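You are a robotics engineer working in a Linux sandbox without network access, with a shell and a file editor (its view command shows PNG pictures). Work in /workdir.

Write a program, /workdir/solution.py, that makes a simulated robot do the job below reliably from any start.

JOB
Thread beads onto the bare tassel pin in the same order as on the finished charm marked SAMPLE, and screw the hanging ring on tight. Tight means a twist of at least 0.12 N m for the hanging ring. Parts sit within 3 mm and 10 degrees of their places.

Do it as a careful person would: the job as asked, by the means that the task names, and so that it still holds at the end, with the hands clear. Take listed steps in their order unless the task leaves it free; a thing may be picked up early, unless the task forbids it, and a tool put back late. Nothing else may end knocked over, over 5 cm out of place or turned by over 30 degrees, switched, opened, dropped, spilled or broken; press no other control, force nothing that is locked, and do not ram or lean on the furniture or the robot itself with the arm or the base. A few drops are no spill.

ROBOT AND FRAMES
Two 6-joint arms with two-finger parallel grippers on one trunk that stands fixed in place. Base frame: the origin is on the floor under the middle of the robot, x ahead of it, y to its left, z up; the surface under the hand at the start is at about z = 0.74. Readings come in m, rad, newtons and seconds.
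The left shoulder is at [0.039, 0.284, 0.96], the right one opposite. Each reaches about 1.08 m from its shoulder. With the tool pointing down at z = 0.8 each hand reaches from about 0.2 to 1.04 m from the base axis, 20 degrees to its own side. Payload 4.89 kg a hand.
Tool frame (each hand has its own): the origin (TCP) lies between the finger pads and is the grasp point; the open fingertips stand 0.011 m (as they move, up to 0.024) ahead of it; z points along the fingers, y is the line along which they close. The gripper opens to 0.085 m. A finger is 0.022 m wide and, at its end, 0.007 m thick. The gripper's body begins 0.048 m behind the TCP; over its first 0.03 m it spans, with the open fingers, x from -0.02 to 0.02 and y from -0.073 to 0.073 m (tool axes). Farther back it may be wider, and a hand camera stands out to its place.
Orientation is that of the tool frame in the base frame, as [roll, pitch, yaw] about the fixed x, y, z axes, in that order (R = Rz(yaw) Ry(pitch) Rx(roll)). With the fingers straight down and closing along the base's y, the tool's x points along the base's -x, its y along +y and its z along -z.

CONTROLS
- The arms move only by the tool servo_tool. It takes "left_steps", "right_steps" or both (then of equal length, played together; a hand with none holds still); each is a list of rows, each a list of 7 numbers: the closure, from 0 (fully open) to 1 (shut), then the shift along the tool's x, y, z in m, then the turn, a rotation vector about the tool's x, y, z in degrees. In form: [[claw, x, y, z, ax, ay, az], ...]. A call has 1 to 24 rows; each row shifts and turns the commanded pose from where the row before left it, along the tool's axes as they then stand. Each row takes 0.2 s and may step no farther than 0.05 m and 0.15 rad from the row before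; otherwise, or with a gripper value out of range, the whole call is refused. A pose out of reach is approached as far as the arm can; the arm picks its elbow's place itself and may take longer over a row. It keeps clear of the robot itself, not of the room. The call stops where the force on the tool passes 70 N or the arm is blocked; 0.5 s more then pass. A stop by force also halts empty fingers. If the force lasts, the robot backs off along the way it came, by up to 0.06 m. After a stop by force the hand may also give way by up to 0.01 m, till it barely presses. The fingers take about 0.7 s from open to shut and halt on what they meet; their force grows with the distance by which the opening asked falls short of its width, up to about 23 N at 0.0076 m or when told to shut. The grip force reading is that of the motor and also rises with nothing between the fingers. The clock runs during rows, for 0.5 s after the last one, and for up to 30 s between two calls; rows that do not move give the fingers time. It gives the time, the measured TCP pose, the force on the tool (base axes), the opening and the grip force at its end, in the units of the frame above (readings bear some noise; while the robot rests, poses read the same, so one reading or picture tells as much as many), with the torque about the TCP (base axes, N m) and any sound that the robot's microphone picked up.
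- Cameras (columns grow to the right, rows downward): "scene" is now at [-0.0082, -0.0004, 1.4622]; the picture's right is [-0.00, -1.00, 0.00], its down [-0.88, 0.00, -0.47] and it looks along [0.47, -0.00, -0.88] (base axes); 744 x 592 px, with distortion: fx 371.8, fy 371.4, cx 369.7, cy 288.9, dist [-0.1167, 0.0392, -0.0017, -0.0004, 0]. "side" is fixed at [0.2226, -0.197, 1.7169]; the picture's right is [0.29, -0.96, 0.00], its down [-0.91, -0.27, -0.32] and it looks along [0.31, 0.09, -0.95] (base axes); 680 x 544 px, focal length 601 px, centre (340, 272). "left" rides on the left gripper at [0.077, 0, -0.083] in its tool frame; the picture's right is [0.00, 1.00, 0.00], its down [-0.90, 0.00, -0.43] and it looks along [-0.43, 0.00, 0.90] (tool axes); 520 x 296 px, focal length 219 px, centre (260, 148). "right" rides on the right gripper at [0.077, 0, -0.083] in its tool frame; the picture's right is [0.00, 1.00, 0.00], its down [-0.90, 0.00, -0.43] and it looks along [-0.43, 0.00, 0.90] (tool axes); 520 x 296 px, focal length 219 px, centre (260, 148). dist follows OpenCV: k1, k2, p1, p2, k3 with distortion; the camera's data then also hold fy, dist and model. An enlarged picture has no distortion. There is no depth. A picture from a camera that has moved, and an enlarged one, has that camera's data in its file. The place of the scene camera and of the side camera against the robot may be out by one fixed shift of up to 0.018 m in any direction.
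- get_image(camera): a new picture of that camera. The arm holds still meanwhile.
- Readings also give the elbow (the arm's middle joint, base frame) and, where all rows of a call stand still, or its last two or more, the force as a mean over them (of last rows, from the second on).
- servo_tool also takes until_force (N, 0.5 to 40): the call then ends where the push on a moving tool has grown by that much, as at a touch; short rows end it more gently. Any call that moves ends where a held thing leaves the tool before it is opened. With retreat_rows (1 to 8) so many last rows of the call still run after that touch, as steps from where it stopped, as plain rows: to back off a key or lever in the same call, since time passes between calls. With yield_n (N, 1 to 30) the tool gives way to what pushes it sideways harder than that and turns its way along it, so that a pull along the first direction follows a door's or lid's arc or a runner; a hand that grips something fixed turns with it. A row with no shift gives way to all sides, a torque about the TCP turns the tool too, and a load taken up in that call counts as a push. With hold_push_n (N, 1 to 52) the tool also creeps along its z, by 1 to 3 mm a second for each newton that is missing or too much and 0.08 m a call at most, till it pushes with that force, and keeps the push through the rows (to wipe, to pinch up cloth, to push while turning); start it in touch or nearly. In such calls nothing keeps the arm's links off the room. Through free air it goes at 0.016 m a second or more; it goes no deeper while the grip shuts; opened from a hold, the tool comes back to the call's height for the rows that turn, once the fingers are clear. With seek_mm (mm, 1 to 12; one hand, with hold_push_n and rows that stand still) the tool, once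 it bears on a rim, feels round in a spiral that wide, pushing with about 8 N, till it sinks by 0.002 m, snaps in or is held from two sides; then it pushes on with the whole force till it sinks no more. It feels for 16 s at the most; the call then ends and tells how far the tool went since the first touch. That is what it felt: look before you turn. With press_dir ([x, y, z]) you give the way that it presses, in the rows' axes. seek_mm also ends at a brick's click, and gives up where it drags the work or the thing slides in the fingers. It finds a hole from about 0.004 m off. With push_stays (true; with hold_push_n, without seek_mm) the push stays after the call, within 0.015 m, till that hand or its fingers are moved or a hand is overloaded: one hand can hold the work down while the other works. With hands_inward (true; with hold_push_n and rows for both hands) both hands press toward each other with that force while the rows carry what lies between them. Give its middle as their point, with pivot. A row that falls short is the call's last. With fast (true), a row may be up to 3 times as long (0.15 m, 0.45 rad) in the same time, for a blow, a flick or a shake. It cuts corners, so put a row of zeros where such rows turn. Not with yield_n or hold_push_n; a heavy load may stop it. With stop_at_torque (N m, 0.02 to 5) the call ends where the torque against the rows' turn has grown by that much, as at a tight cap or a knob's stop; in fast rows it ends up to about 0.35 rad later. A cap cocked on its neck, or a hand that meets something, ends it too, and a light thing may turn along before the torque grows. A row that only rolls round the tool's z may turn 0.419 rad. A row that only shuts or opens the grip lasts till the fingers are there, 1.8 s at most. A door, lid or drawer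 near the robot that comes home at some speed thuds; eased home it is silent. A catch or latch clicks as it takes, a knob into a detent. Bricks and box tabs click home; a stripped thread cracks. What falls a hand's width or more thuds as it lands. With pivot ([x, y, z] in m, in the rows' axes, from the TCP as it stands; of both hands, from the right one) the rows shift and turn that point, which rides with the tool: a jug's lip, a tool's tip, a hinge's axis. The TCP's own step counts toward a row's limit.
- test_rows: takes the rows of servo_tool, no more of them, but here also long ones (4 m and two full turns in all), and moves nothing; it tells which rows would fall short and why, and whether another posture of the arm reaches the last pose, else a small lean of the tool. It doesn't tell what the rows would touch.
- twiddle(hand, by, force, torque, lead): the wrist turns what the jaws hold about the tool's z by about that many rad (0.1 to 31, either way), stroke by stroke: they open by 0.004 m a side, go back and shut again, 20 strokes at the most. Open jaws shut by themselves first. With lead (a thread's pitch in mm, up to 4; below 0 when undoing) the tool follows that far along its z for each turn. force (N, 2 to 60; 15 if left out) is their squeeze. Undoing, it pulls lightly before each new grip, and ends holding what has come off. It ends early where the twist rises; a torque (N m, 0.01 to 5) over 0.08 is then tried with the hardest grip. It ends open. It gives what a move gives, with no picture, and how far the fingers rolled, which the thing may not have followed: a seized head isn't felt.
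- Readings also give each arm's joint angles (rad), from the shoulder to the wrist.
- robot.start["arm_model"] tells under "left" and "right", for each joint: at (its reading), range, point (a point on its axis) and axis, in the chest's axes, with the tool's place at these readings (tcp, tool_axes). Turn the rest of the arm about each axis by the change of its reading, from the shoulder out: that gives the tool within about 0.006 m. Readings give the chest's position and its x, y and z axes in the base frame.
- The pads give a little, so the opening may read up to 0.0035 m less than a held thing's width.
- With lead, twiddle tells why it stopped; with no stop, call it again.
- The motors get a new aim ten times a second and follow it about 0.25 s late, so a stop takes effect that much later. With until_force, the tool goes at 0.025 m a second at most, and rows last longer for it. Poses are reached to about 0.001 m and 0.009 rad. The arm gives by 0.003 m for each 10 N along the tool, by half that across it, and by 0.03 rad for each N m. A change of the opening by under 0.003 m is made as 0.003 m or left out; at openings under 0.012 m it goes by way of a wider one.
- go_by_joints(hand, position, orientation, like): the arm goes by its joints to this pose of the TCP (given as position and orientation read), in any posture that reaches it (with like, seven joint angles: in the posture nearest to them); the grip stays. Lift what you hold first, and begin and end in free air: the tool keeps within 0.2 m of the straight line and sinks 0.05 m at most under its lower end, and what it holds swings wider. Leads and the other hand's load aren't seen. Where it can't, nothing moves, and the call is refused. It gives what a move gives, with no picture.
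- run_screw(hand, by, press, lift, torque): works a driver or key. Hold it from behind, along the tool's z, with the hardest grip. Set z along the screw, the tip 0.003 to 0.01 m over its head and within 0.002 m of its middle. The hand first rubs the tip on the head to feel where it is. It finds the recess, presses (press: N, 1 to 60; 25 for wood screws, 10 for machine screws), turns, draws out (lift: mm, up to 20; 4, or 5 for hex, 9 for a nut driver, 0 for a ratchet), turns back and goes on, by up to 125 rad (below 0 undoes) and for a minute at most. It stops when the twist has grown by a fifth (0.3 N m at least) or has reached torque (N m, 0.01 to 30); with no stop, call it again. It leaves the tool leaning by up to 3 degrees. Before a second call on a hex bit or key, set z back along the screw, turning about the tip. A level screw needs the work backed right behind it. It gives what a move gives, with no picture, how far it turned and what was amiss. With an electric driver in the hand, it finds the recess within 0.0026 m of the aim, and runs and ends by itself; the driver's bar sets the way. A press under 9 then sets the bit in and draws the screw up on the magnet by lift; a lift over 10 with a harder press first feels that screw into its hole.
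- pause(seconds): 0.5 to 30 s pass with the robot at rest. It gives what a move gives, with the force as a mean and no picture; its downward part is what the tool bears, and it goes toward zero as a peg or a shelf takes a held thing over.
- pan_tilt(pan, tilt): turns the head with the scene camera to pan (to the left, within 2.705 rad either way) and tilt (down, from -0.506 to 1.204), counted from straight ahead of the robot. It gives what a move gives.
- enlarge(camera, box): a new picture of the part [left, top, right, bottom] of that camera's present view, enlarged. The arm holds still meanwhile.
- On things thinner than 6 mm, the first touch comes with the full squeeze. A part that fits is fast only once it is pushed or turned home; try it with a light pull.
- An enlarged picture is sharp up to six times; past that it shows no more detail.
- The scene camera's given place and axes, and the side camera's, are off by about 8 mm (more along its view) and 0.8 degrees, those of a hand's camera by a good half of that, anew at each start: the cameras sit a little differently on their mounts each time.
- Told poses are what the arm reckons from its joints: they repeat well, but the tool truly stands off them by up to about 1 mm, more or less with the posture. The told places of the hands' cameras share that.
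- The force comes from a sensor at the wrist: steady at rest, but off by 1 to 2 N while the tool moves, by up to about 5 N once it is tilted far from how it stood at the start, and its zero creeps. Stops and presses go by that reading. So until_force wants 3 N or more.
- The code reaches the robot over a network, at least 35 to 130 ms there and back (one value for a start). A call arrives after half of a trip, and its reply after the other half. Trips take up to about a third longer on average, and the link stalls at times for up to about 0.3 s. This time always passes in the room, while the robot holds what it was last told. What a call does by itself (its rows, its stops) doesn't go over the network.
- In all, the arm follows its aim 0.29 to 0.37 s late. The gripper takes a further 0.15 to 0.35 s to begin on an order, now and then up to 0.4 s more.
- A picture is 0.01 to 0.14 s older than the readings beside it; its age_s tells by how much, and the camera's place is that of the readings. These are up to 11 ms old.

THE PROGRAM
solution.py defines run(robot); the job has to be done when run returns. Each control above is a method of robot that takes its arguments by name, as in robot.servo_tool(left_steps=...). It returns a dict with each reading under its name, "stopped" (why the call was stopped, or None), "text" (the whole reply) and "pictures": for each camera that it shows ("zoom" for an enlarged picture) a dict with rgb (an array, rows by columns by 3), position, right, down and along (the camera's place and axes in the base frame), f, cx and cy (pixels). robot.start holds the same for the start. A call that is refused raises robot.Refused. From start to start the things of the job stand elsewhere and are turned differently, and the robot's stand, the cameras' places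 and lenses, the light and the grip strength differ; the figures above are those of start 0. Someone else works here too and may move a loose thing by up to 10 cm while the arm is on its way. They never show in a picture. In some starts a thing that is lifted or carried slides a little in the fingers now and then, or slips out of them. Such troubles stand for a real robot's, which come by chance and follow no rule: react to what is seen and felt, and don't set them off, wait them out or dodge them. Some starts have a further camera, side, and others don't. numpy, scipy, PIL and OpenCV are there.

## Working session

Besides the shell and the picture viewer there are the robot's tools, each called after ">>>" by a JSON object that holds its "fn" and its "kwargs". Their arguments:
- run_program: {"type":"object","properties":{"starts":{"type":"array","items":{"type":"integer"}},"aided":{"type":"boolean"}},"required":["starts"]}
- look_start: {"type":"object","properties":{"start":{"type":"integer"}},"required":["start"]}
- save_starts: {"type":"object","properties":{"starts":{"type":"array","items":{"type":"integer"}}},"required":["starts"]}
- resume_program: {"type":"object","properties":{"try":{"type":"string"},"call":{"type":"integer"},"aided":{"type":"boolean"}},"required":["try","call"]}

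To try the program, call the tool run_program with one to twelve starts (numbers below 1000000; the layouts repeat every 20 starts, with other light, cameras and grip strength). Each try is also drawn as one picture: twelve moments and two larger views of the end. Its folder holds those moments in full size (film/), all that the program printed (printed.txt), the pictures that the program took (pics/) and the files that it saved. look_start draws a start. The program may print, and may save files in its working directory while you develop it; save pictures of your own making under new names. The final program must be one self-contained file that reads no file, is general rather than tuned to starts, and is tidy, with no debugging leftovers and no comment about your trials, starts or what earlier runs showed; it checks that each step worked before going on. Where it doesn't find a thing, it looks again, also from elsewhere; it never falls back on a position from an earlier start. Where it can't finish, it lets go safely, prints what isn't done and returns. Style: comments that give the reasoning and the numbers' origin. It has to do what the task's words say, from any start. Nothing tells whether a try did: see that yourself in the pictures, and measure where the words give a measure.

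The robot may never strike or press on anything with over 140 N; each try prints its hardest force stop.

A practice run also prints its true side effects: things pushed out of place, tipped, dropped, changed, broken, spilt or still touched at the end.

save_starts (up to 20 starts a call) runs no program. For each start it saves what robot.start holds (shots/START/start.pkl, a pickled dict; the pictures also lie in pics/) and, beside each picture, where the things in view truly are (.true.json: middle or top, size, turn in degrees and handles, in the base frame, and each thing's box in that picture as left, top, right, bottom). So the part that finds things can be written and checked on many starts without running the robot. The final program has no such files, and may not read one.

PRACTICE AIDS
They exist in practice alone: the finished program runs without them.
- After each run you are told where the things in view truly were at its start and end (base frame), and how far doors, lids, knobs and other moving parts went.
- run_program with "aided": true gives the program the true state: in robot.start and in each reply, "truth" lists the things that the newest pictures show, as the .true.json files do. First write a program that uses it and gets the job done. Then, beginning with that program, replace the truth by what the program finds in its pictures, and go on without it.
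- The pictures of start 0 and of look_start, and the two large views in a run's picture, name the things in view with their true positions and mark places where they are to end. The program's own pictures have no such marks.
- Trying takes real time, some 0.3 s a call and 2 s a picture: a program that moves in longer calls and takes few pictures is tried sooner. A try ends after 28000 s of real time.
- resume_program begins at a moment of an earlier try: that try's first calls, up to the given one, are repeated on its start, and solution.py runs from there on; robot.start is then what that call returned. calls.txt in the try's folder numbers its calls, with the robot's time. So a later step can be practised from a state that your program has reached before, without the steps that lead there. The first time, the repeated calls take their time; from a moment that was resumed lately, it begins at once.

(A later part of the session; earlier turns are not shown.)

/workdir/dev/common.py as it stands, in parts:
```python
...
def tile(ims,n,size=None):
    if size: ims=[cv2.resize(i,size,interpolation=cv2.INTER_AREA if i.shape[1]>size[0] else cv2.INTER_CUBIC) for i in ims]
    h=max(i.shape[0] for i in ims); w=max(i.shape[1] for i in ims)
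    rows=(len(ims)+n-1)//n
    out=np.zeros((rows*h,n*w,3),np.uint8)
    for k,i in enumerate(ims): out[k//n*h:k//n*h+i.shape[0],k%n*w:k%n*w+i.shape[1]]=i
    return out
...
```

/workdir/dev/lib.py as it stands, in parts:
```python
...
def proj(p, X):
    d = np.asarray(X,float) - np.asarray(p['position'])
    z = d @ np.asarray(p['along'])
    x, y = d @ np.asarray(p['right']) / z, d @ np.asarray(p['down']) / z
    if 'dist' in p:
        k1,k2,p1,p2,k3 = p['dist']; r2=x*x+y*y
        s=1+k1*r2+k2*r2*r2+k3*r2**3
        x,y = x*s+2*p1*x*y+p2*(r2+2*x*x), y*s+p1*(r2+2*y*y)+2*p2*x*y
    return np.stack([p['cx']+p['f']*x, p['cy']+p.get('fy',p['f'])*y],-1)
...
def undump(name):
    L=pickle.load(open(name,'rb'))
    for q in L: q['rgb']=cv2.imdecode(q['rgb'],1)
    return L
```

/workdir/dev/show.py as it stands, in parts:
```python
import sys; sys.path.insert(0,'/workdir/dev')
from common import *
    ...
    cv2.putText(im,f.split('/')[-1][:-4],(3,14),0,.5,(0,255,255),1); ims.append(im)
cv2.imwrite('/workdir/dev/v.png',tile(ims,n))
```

```bash
cd /workdir; cat > dev/vis0.py <<'EOF'
import numpy as np, cv2, copy
from functools import cached_property, partial
from scipy.spatial.transform import Rotation
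X,Y,Z=np.eye(3)
def turn(v): return Rotation.from_rotvec(v).as_matrix()
def unit(v): return v/np.maximum(np.linalg.norm(v,axis=-1,keepdims=True),1e-12)
def pick(image,uv):
    flat=np.asarray(uv,np.float32).reshape(-1,2)
    grid=np.resize(flat,(-(-len(flat)//256),256,2))
    out=cv2.remap(image,grid,None,cv2.INTER_LINEAR)
    return out.reshape(grid.size//2,-1)[:len(flat)].reshape(np.shape(uv)[:-1]+image.shape[2:])
MOUNT_P=np.array([0.0769,0,-0.0833]); a=np.radians(25.5)
MOUNT_R=np.array([[0,1,0],[-np.cos(a),0,-np.sin(a)],[-np.sin(a),0,np.cos(a)]]).T
class View:
    def __init__(self, picture):
        self.rgb=picture['rgb']; self.eye=np.array(picture['position'],float)
        self.axes=Rotation.from_matrix(np.array([picture['right'],picture['down'],picture['along']],float).T).as_matrix()
        self.f=picture['f']; self.c=np.array([picture['cx'],picture['cy']])-0.5
    def at(self,eye,axes):
        self.edges; v=copy.copy(self); v.eye,v.axes=eye,axes; return v
    def project(self,P):
        d=(P-self.eye)@self.axes
        return d[...,:2]/np.maximum(d[...,2:],1e-3)*self.f+self.c
    def ray(self,uv):
        xy=(np.asarray(uv)-self.c)/self.f
        return np.concatenate([xy,np.ones_like(xy[...,:1])],-1)@self.axes.T
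    @cached_property
    def edges(self):
        im=cv2.GaussianBlur(np.sqrt(self.rgb.astype(np.float32)+8),(0,0),1.0)
        gx=cv2.Sobel(im,cv2.CV_32F,1,0); gy=cv2.Sobel(im,cv2.CV_32F,0,1)
        xx,xy,yy=(gx*gx).sum(2),(gx*gy).sum(2),(gy*gy).sum(2)
        return np.dstack([xx-yy,2*xy,xx+yy])/(6*np.median(xx+yy))
    def trace(self,P,T):
        uv=self.project(P); t=unit(self.project(P+1e-4*T)-uv)
        return uv,np.stack([-t[:,1],t[:,0]],1)
    def across(self,uv,n):
        e=pick(self.edges,uv)
        return e[...,0]*(n[...,0]**2-n[...,1]**2)+e[...,1]*2*n[...,0]*n[...,1], e[...,2]
    def agree(self,uv,n):
        s,tot=self.across(uv,n); return s/(tot+1)
    def inside(self,uv,m=2):
        h,w=self.rgb.shape[:2]; return (uv[...,0]>m)&(uv[...,0]<w-1-m)&(uv[...,1]>m)&(uv[...,1]<h-1-m)
def posed(view,outline,t,R):
    P,T=outline(R.T@(view.eye-t)); P=t+P@R.T
    uv,n=view.trace(P,T@R.T); ok=view.inside(uv)
    return P[ok],uv[ok],n[ok]
def fit(views,outlines,t0,R0,slack,reaches=(6,4,3,2,1.5,1.5),resid=None):
    x=np.zeros(6); w0=1/np.asarray(slack,float)**2
    for reach in reaches:
        t,R=t0+x[:3],turn(x[3:])@R0
        Js,ds,ws=[],[],[]
        for view,outline in zip(views,outlines):
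            P,uv,n=posed(view,outline,t,R)
            off=np.arange(-reach-.5,reach+.51,.5)
            s=np.log1p(np.maximum(view.across(uv[:,None]+off[:,None]*n[:,None],n[:,None])[0],0))
            peak=(s[:,1:-1]>=s[:,:-2])&(s[:,1:-1]>s[:,2:])
            gain=peak*np.minimum(s[:,1:-1],2.5)*np.exp(-.5*(off[1:-1]/reach)**2)
            k=gain.argmax(1); i=np.arange(len(k))
            a,b,c=s[i,k],s[i,k+1],s[i,k+2]
            d=off[k+1]+np.clip(.25*(a-c)/np.minimum(a-2*b+c,-1e-6),-.25,.25)
            cam=(P-view.eye)@view.axes
            w=np.c_[n,-(n*cam[:,:2]).sum(1)/cam[:,2]]@view.axes.T*view.f/cam[:,2:]
            Js.append(np.c_[w,np.cross(P-t,w)]); ds.append(d); ws.append(np.minimum(gain[i,k],1))
        J,d,w=np.vstack(Js),np.concatenate(ds),np.concatenate(ws)
        step=np.zeros(6)
        for _ in range(4):
            ww=w/(1+((d-J@step)/(reach/3))**2)/4
            step=np.linalg.solve((J.T*ww)@J+np.diag(w0),(J.T*ww)@d-w0*x)
        x+=step
    t,R=t0+x[:3],turn(x[3:])@R0
    if resid is not None: resid.extend([d-J@step,w])
    return t,R,np.mean(np.concatenate([v.agree(*posed(v,o,t,R)[1:]) for v,o in zip(views,outlines)]))
def slide(view,outline,t,R,radius,step=1.5):
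    P,uv,n=posed(view,outline,t,R)
    g=np.arange(-radius,radius+1e-6,step); D=np.stack(np.meshgrid(g,g),-1).reshape(-1,2)
    s=view.agree(uv+D[:,None],n).mean(1); k=s.argmax()
    return D[k],s[k]
def segments(pairs,step):
    P,T=[],[]
    for a,b in np.asarray(pairs,float):
        n=max(2,int(np.linalg.norm(b-a)/step))
        P.append(a+np.outer((np.arange(n)+.5)/n,b-a)); T.append(np.tile(unit(b-a),(n,1)))
    return np.vstack(P),np.vstack(T)
def circle(r,h,n):
    a=np.arange(n)*2*np.pi/n; c,s=np.cos(a),np.sin(a)
    return np.c_[r*c,r*s,np.full(n,h)],np.c_[-s,c,0*a]
def solid(profile): return np.vstack([circle(r,h,48)[0] for h,r in profile])
def silhouette(cloud,eye,n):
    look=unit(-eye); u=unit(np.cross(look,[0.3,0.5,0.8])); d=cloud-eye
    flat=d@np.stack([u,np.cross(look,u)],1)/(d@look)[:,None]
    hull=cv2.convexHull((flat*1e3).astype(np.float32),returnPoints=False).ravel(); hull=np.r_[hull,hull[0]]
    s=np.r_[0,np.cumsum(np.linalg.norm(np.diff(flat[hull],axis=0),axis=1))]
    at=(np.arange(n)+.5)*s[-1]/n; k=np.searchsorted(s,at)-1
    run=cloud[hull[k+1]]-cloud[hull[k]]
    return cloud[hull[k]]+run*((at-s[k])/(s[k+1]-s[k]))[:,None],unit(run)
def join(*parts): return np.vstack([p for p,_ in parts]),np.vstack([t for _,t in parts])
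def draw(view,outline,t,R,k=2,im=None,col=(255,255,0)):
    if im is None: im=cv2.resize(view.rgb[:,:,::-1],None,fx=k,fy=k,interpolation=cv2.INTER_CUBIC)
    for u in posed(view,outline,t,R)[1]: cv2.circle(im,tuple(np.round(((u+.5)*k-.5)*16).astype(int)),12,col,-1,cv2.LINE_AA,4)
    return im
def tip_ahead(gap): return -0.033+np.sqrt(0.0575**2-(gap/2-0.0057)**2)
EOF
cat > dev/t_cal.py <<'EOF'
import sys; sys.path.insert(0,'/workdir/dev')
from vis0 import *; from lib import undump; from common import tile
from scipy.optimize import least_squares, minimize
L=undump('/workdir/runs/010_start5/log.pkl')
tips=[q for q in L if q['tag']=='tip']
man=[(109,165),(450,120),(767,158),(1108,115),(1423,163),(159,441),(432,503),(771,451),(1088,508),(1424,463)]
obs=[];V=[]
for k,(q,m) in enumerate(zip(tips,man)):
    v=View(q); u=(v.project(np.array([.588,-.06,.977]))+.5).astype(int)
    obs.append(u+(np.array(m)-[k%5*320,k//5*320]-159.5)/2); V.append(v)
def cor(v,x): return v.at(v.eye+v.axes@x[:3],v.axes@turn(x[3:6]))
def res(x): return np.r_[np.concatenate([cor(v,x).project(x[6:])-o for v,o in zip(V,obs)])/1.5,x[:3]/.01,x[3:6]/.008,(x[8]-.977)/.0002]
s=least_squares(res,np.r_[np.zeros(6),.588,-.06,.977],x_scale=1e-3); x=s.x; print(x.round(5),(res(x)[:20]*1.5).round(1)); print(np.sqrt(np.diag(np.linalg.inv(s.jac.T@s.jac))).round(5))
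eye=MOUNT_P+MOUNT_R@x[:3]; ax=MOUNT_R@turn(x[3:6]); print('eye',eye)
F=[q for q in L if q['tag']=='finger' and q['hand']=='right']
ims=[]
for q in (F[1],F[3],F[4]):
    v=View(q).at(eye,ax); g=q['st']['right_finger_gap']
    A,Zz=np.meshgrid(np.arange(-0.005,0.018,0.00005)+g/2,np.arange(-0.045,0.008,0.0001)+tip_ahead(g))
    im=pick(q['rgb'][:,:,::-1].copy(),v.project(np.stack([A*0+.011,A,Zz],-1))); im=(255*(im/255)**0.6).astype(np.uint8)
    for y in range(-4,18,2): c=int(round((y+5)/.05)); im[::6,c]=(0,255,0); cv2.putText(im,str(y),(c-6,12),0,.4,(0,0,255))
    for z in range(-40,8,5): c=int(round((z+45)/.1)); im[c,::6]=(0,255,0); cv2.putText(im,str(z),(0,c),0,.4,(0,0,255))
    ims.append(im)
cv2.imwrite('/workdir/dev/v.png',tile(ims,3))
EOF
python3 dev/t_cal.py
```

```text
[ 0.0024 -0.0003  0.0165 -0.0065 -0.0062 -0.0037  0.5874 -0.061   0.977 ] [ 0.   0.7  1.4  0.3  0.  -1.4 -1.3 -0.6  0.7  1.3 -1.3  0.3 -1.  -1.7  0.4  1.5  0.6  0.8  0.2 -0.9]
[0.0006 0.0013 0.0027 0.0075 0.0038 0.0072 0.0001 0.0001 0.0002]
eye [ 0.0701  0.0024 -0.0682]
```

View /workdir/dev/v.png

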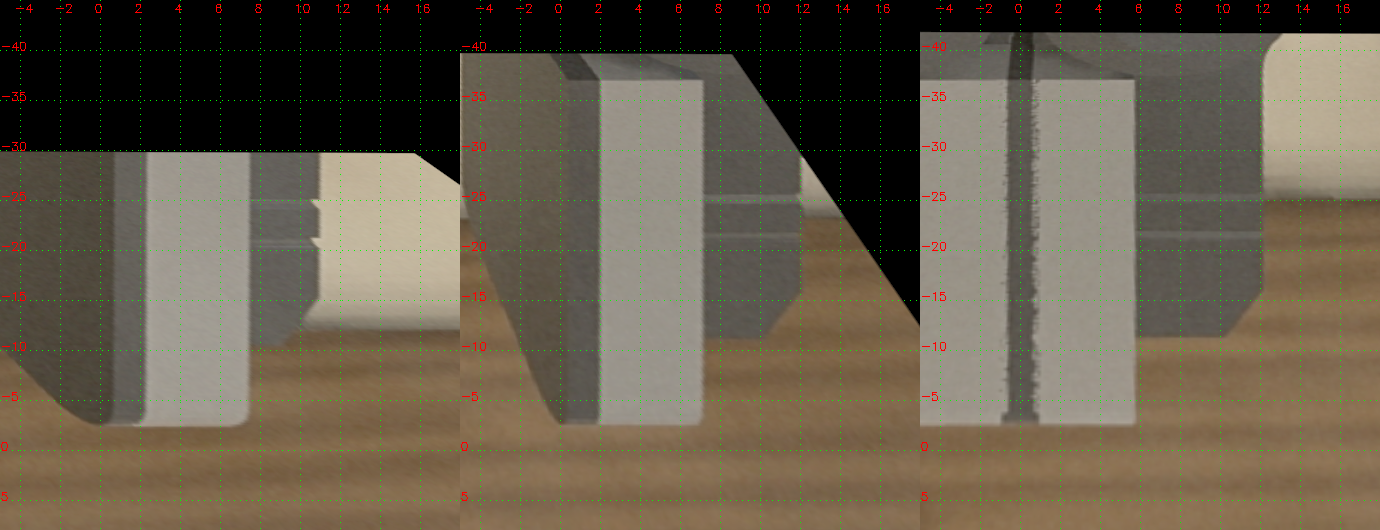

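```bash
cd /workdir; cat >> dev/vis0.py <<'EOF'
def pad_outline(gap,p=(0.0018,0.0070,0.0025,0.0370)):
    inner,outer,short,length=p; tip=tip_ahead(gap); pairs=[]
    for s in (-1,1):
        a,b=s*(gap/2+inner),s*(gap/2+outer); m=s*0.0008
        pairs+=[[(.011,a,tip-.007),(.011,a,tip-length+.001)],[(.011,b,tip-.007),(.011,b,tip-length+.001)]]
        for z in (tip-short,tip-length): pairs+=[[(.011,a+m,z),(.011,b-m,z)]]*4
    out=segments(pairs,0.001)
    return lambda eye: out
def box_edges(lo,hi,eye):
    pairs=[]; B=np.array([lo,hi],float)
    for k in range(3):
        i,j=(k+1)%3,(k+2)%3
        for a in (0,1):
            for b in (0,1):
                if (eye[i]-B[a,i])*(2*a-1)>0 or (eye[j]-B[b,j])*(2*b-1)>0:
                    e=B.copy(); e[:,i]=B[a,i]; e[:,j]=B[b,j]; pairs.append(e)
    return pairs
EOF
cat > dev/t_st.py <<'EOF'
import sys; sys.path.insert(0,'/workdir/dev')
from vis0 import *; from lib import undump; from common import tile
from scipy.optimize import least_squares, minimize
np.set_printoptions(precision=4,suppress=True)
L=undump('/workdir/runs/010_start5/log.pkl')
F=[q for q in L if q['tag']=='finger' and q['hand']=='right']
V=[View(q).at(np.array([0.0701,0.0024,-0.0682]),MOUNT_R) for q in F[:4]]
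O=[pad_outline(q['st']['right_finger_gap']) for q in F[:4]]
t,R,s=fit(V[:3],O[:3],np.zeros(3),np.eye(3),[.01]*3+[.02]*3,(12,8,6,4,3,2,2,2))
eye=R.T@(V[0].eye-t); ax=R.T@MOUNT_R; print(s,eye,Rotation.from_matrix(MOUNT_R.T@ax).as_rotvec())
de=MOUNT_R.T@(eye-MOUNT_P); dR=MOUNT_R.T@ax
def cor(q):
    v=View(q); return v.at(v.eye+v.axes@de,v.axes@dR)
S=[cor(q) for q in L if q['tag']=='stand']
def stand(p,eye):
    bx,by,bz,tx,ty,z0,z1,hx,hz,ta,tb,tw,tz=p
    pairs=box_edges((-bx,-by,0),(bx,by,bz),eye)+box_edges((-tx,-ty,z0),(tx,ty,z1),eye)+box_edges((-hx,-hx,z1),(hx,hx,hz),eye)
    for s in (-1,1): pairs+=[[(-tw,s*ta,tz),(-tw,s*tb,tz)],[(tw,s*ta,tz),(tw,s*tb,tz)],[(-tw,s*tb,tz),(tw,s*tb,tz)]]
    return segments(pairs,0.002)
p=np.array([.03,.045,.012,.018,.04,.09,.104,.011,.1115,.045,.067,.011,.003])
places=[np.array([.588,-.06,.74]),np.array([.648,.11,.74])]
def score(p,k):
    return np.mean([v.agree(*posed(v,partial(stand,p),places[i%2],np.eye(3))[1:]).mean() for i,v in enumerate(S)])
for it in range(3):
    for k in range(len(p)):
        if k==9: p[9]=p[1]; continue
        g=np.arange(-.004,.0041,.00025); sc=[score(p+d*np.eye(len(p))[k],k) for d in g]; p[k]+=g[np.argmax(sc)]
    for j in range(2):
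        places[j]=fit(S[j::2],[partial(stand,p)]*3,places[j],np.eye(3),[.002,.002,.0005,1e-5,1e-5,1e-5],(3,2,1.5))[0]
    print(p*1000,max(sc),places)
cv2.imwrite('/workdir/dev/v.png',tile([draw(v,partial(stand,p),places[i%2],np.eye(3),1.5) for i,v in enumerate(S[:4])],2))
EOF
python3 dev/t_st.py
```

```text
0.9780304493785026 [ 0.0691  0.0023 -0.068 ] [-0.0018 -0.0055 -0.0053]
[ 31.25  44.5   11.5   19.5   40.25  88.   104.75  10.5  110.    44.5   66.75  12.     1.  ] 0.4132794307032987 [array([ 0.5871, -0.061 ,  0.7407]), array([0.6478, 0.1098, 0.7403])]
[ 31.    44.5   11.75  19.    39.75  87.75 104.75  11.   110.5   44.5   67.    12.25   1.5 ] 0.4575877763861804 [array([ 0.5869, -0.0611,  0.7408]), array([0.6474, 0.1093, 0.7406])]
[ 31.75  44.5   12.25  19.    39.75  88.   105.    11.   110.75  44.5   67.    12.25   1.75] 0.45630895009286987 [array([ 0.587 , -0.0611,  0.7406]), array([0.6474, 0.1093, 0.7405])]
```

View /workdir/dev/v.png

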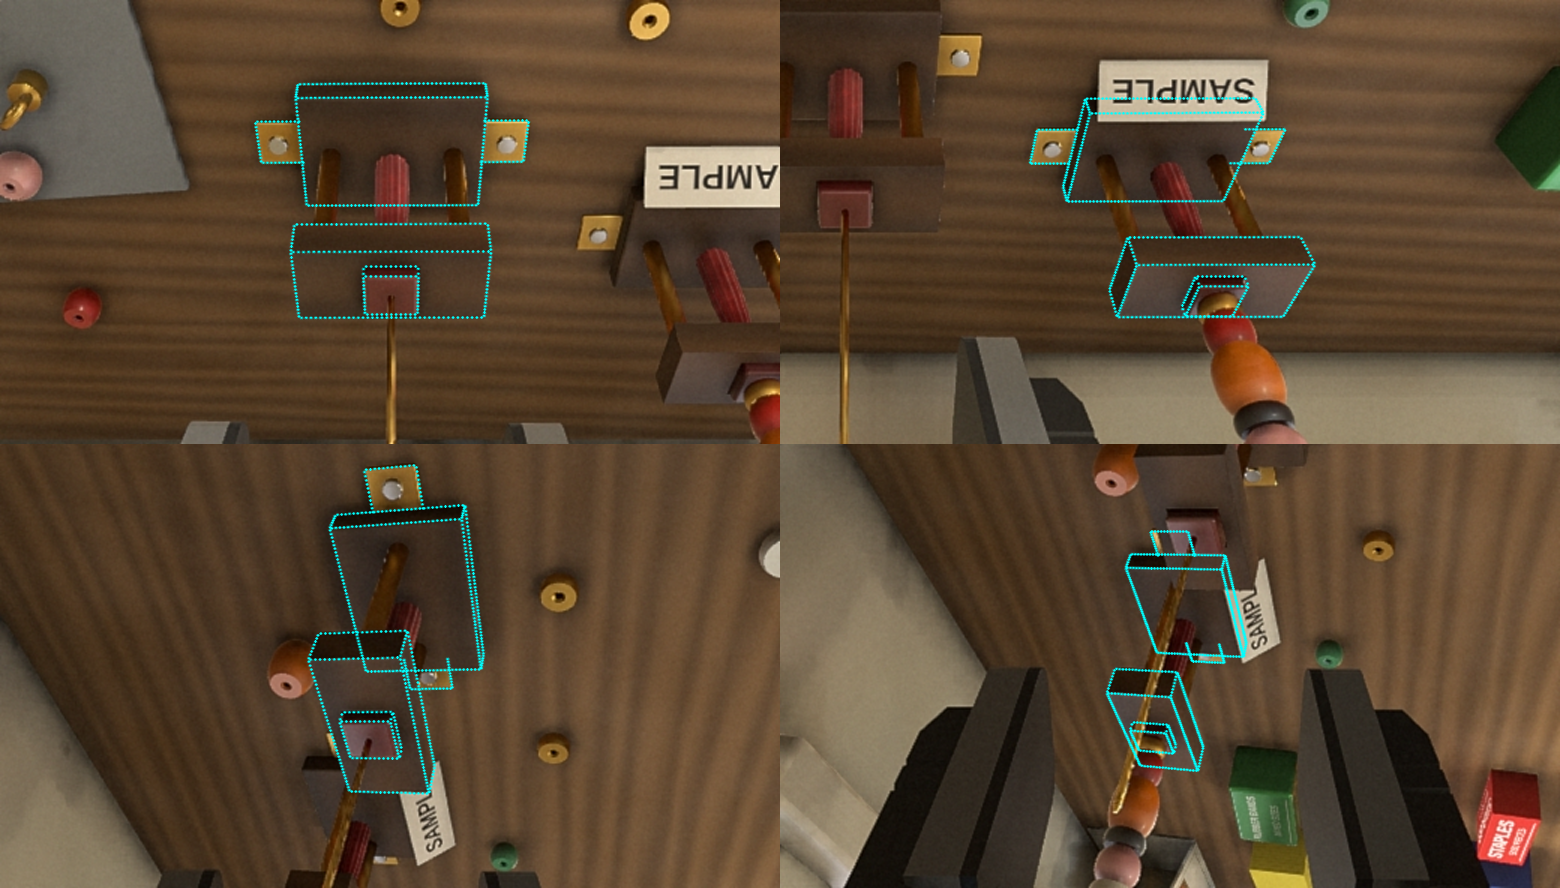

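```bash
cd /workdir; ls; ls dev runs; cat dev/common.py; cat dev/lib.py
```

```text
dev
pics
runs
shots
solution.py
start0
dev:
__pycache__
common.py
lib.py
scenes0.png
scenes1.png
scenes2.png
scenes3.png
scenes4.png
show.py
t_cal.py
t_st.py
v.png
v2.png
vis0.py

runs:
002_start0
003_start0
004_start0
005_start0
006_start0
007_start0
008_start0
009_start0
010_start5
import numpy as np, cv2, pickle, json, glob
def proj(p, X):
    d = np.asarray(X,float) - np.asarray(p['position'])
    z = d @ np.asarray(p['along'])
    x, y = d @ np.asarray(p['right']) / z, d @ np.asarray(p['down']) / z
    if 'dist' in p:
        k1,k2,p1,p2,k3 = p['dist']; r2=x*x+y*y
        s=1+k1*r2+k2*r2*r2+k3*r2**3
        x,y = x*s+2*p1*x*y+p2*(r2+2*x*x), y*s+p1*(r2+2*y*y)+2*p2*x*y
    return np.stack([p['cx']+p['f']*x, p['cy']+p.get('fy',p['f'])*y],-1)
def load(s): return pickle.load(open(f'/workdir/shots/{s}/start.pkl','rb'))
def truth(s):
    seen={}
    for c in ['scene','side','left','right']:
        try: d=json.load(open(f'/workdir/shots/{s}/pics/000_{c}.true.json'))
        except Exception: continue
        for t in d['things']: seen[(t['name'],tuple(t['centre']))]=t
    return list(seen.values())
def tile(ims,n,size=None):
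    if size: ims=[cv2.resize(i,size,interpolation=cv2.INTER_AREA if i.shape[1]>size[0] else cv2.INTER_CUBIC) for i in ims]
    h=max(i.shape[0] for i in ims); w=max(i.shape[1] for i in ims)
    rows=(len(ims)+n-1)//n
    out=np.zeros((rows*h,n*w,3),np.uint8)
    for k,i in enumerate(ims): out[k//n*h:k//n*h+i.shape[0],k%n*w:k%n*w+i.shape[1]]=i
    return out
def pic(path):
    p=json.load(open(path[:-4]+'.json'))
    p={k:(np.array(v) if isinstance(v,list) else v) for k,v in p.items()}
    p['rgb']=cv2.imread(path)[:,:,::-1].copy()
    return p
import numpy as np, cv2, pickle, json
from scipy.spatial.transform import Rotation as Rot
np.set_printoptions(precision=4, suppress=True, linewidth=200)
DOWN=np.diag([-1.,1,-1])
def rz(a): return Rot.from_euler('z',a,degrees=True).as_matrix()
def ry(a): return Rot.from_euler('y',a,degrees=True).as_matrix()
def rx(a): return Rot.from_euler('x',a,degrees=True).as_matrix()
def proj(p, X):
    d = np.asarray(X,float) - np.asarray(p['position'])
    z = d @ np.asarray(p['along'])
    x, y = d @ np.asarray(p['right']) / z, d @ np.asarray(p['down']) / z
    if 'dist' in p:
        k1,k2,p1,p2,k3 = p['dist']; r2=x*x+y*y
        s=1+k1*r2+k2*r2*r2+k3*r2**3
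        x,y = x*s+2*p1*x*y+p2*(r2+2*x*x), y*s+p1*(r2+2*y*y)+2*p2*x*y
    return np.stack([p['cx']+p['f']*x, p['cy']+p.get('fy',p['f'])*y],-1)
class Bot:
    def __init__(s,robot):
        s.r=robot; s.st=dict(robot.start); s.grip={'left':0.,'right':0.}; s.log=[]
        s.pics=dict(robot.start.get('pictures',{}))
    def upd(s,r):
        s.st.update({k:v for k,v in r.items() if k!='pictures'}); return r
    def pose(s,h): return np.array(s.st[h+'_position']), Rot.from_euler('xyz',s.st[h+'_orientation']).as_matrix()
    def rows(s,h,p,R,step=0.04,turn=0.13,p0=None,R0=None):
        if p0 is None: p0,R0=s.pose(h)
        w=Rot.from_matrix(R0.T@R).as_rotvec()
        n=max(1,int(np.ceil(max(np.linalg.norm(p-p0)/step,np.linalg.norm(w)/turn))))
        out=[]
        for i in range(n):
            Ri=R0@Rot.from_rotvec(w*i/n).as_matrix()
            out.append([s.grip[h],*(Ri.T@(p-p0)/n),*np.degrees(w/n)])
        return [[float(x) for x in r] for r in out]
    def play(s,h,rows,**kw):
        for i in range(0,len(rows),24):
            r=s.upd(s.r.servo_tool(**{h+'_steps':rows[i:i+24]},**kw))
            if r['stopped']: print('STOP',r['stopped']); break
        return r
    def go(s,h,p,R=None,step=0.04,turn=0.13,**kw):
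        p=np.array(p,float)
        if R is None: R=s.pose(h)[1]
        r=s.play(h,s.rows(h,p,R,step,turn),**kw)
        return r
    def err(s,h,p,R):
        q,Q=s.pose(h); return (q-p)*1000, np.degrees(Rot.from_matrix(Q@R.T).as_rotvec())
    def claw(s,h,c,n=1):
        s.grip[h]=float(c); return s.play(h,[[float(c),0,0,0,0,0,0]]*n)
    def say(s,h,tag=''):
        st=s.st; print(tag,'t',st['time_s'],'p',st[h+'_position'],'F',st[h+'_contact_force'],'T',st[h+'_torque'],'gap',st[h+'_finger_gap'],'ff',st[h+'_finger_force'])
    def cam(s,h):
        p,R=s.pose(h)
        return dict(position=p+R@[.077,0,-.083],right=R@[0,1,0],down=R@[-.9026,0,-.4305],along=R@[-.4305,0,.9026],f=219.2,cx=260,cy=148)
    def img(s,c):
        r=s.upd(s.r.get_image(camera=c)); s.pics[c]=r['pictures'][c]; return s.pics[c]
    def zoom(s,c,X,k=6):
        cam=s.cam(c) if c in('left','right') else s.pics[c]
        W,H=(520,296) if c in('left','right') else cam['rgb'].shape[1::-1]
        u,v=proj(cam,X); w,h=W/k,H/k
        l=int(np.clip(u-w/2,0,W-w)); t=int(np.clip(v-h/2,0,H-h))
        r=s.upd(s.r.enlarge(camera=c,box=[l,t,int(l+w),int(t+h)]))
        return r['pictures']['zoom']
    def thing(s,name,i=0):
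        return [t for t in s.st['truth'] if t['name']==name][i]
SZ={'gold spacer bead':(.019,.009),'red barrel bead':(.021,.018),'long amber bead':(.027,.030),'black disc bead':(.023,.009),'rose quartz bead':(.024,.02),'white disc bead':(.023,.009),'green jade bead':(.019,.014),'hanging ring':(.015,.035)}
def claw_for(gap): return float(np.clip(1-gap/0.0852,0,1))
CAMR=np.array([[0,1,0],[-.9026,0,-.4305],[-.4305,0,.9026]]).T; CAMP=np.array([.077,0,-.083])
def look_pose(eye,target,down_hint):
    """tool pose with the camera at eye looking at target; picture-down along hint"""
    a=np.array(target,float)-eye; a/=np.linalg.norm(a)
    d=np.array(down_hint,float); d=d-a*(d@a); d/=np.linalg.norm(d); r=np.cross(d,a)
    R=np.stack([r,d,a],1)@CAMR.T
    return np.array(eye)-R@CAMP,R
def keep(b,tag,p,h=None,**kw):
    q={k:v for k,v in p.items()}; q['tag']=tag; q['hand']=h
    q['st']={k:v for k,v in b.st.items() if k not in('pictures','text','arm_model')}; q.update(kw); b.log.append(q); return p
def dump(b,name):
    for q in b.log:
        if q['rgb'].ndim==3: q['rgb']=cv2.imencode('.png',q['rgb'])[1].ravel()
    pickle.dump(b.log,open(name,'wb'))
def undump(name):
    L=pickle.load(open(name,'rb'))
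    for q in L: q['rgb']=cv2.imdecode(q['rgb'],1)
    return L
```

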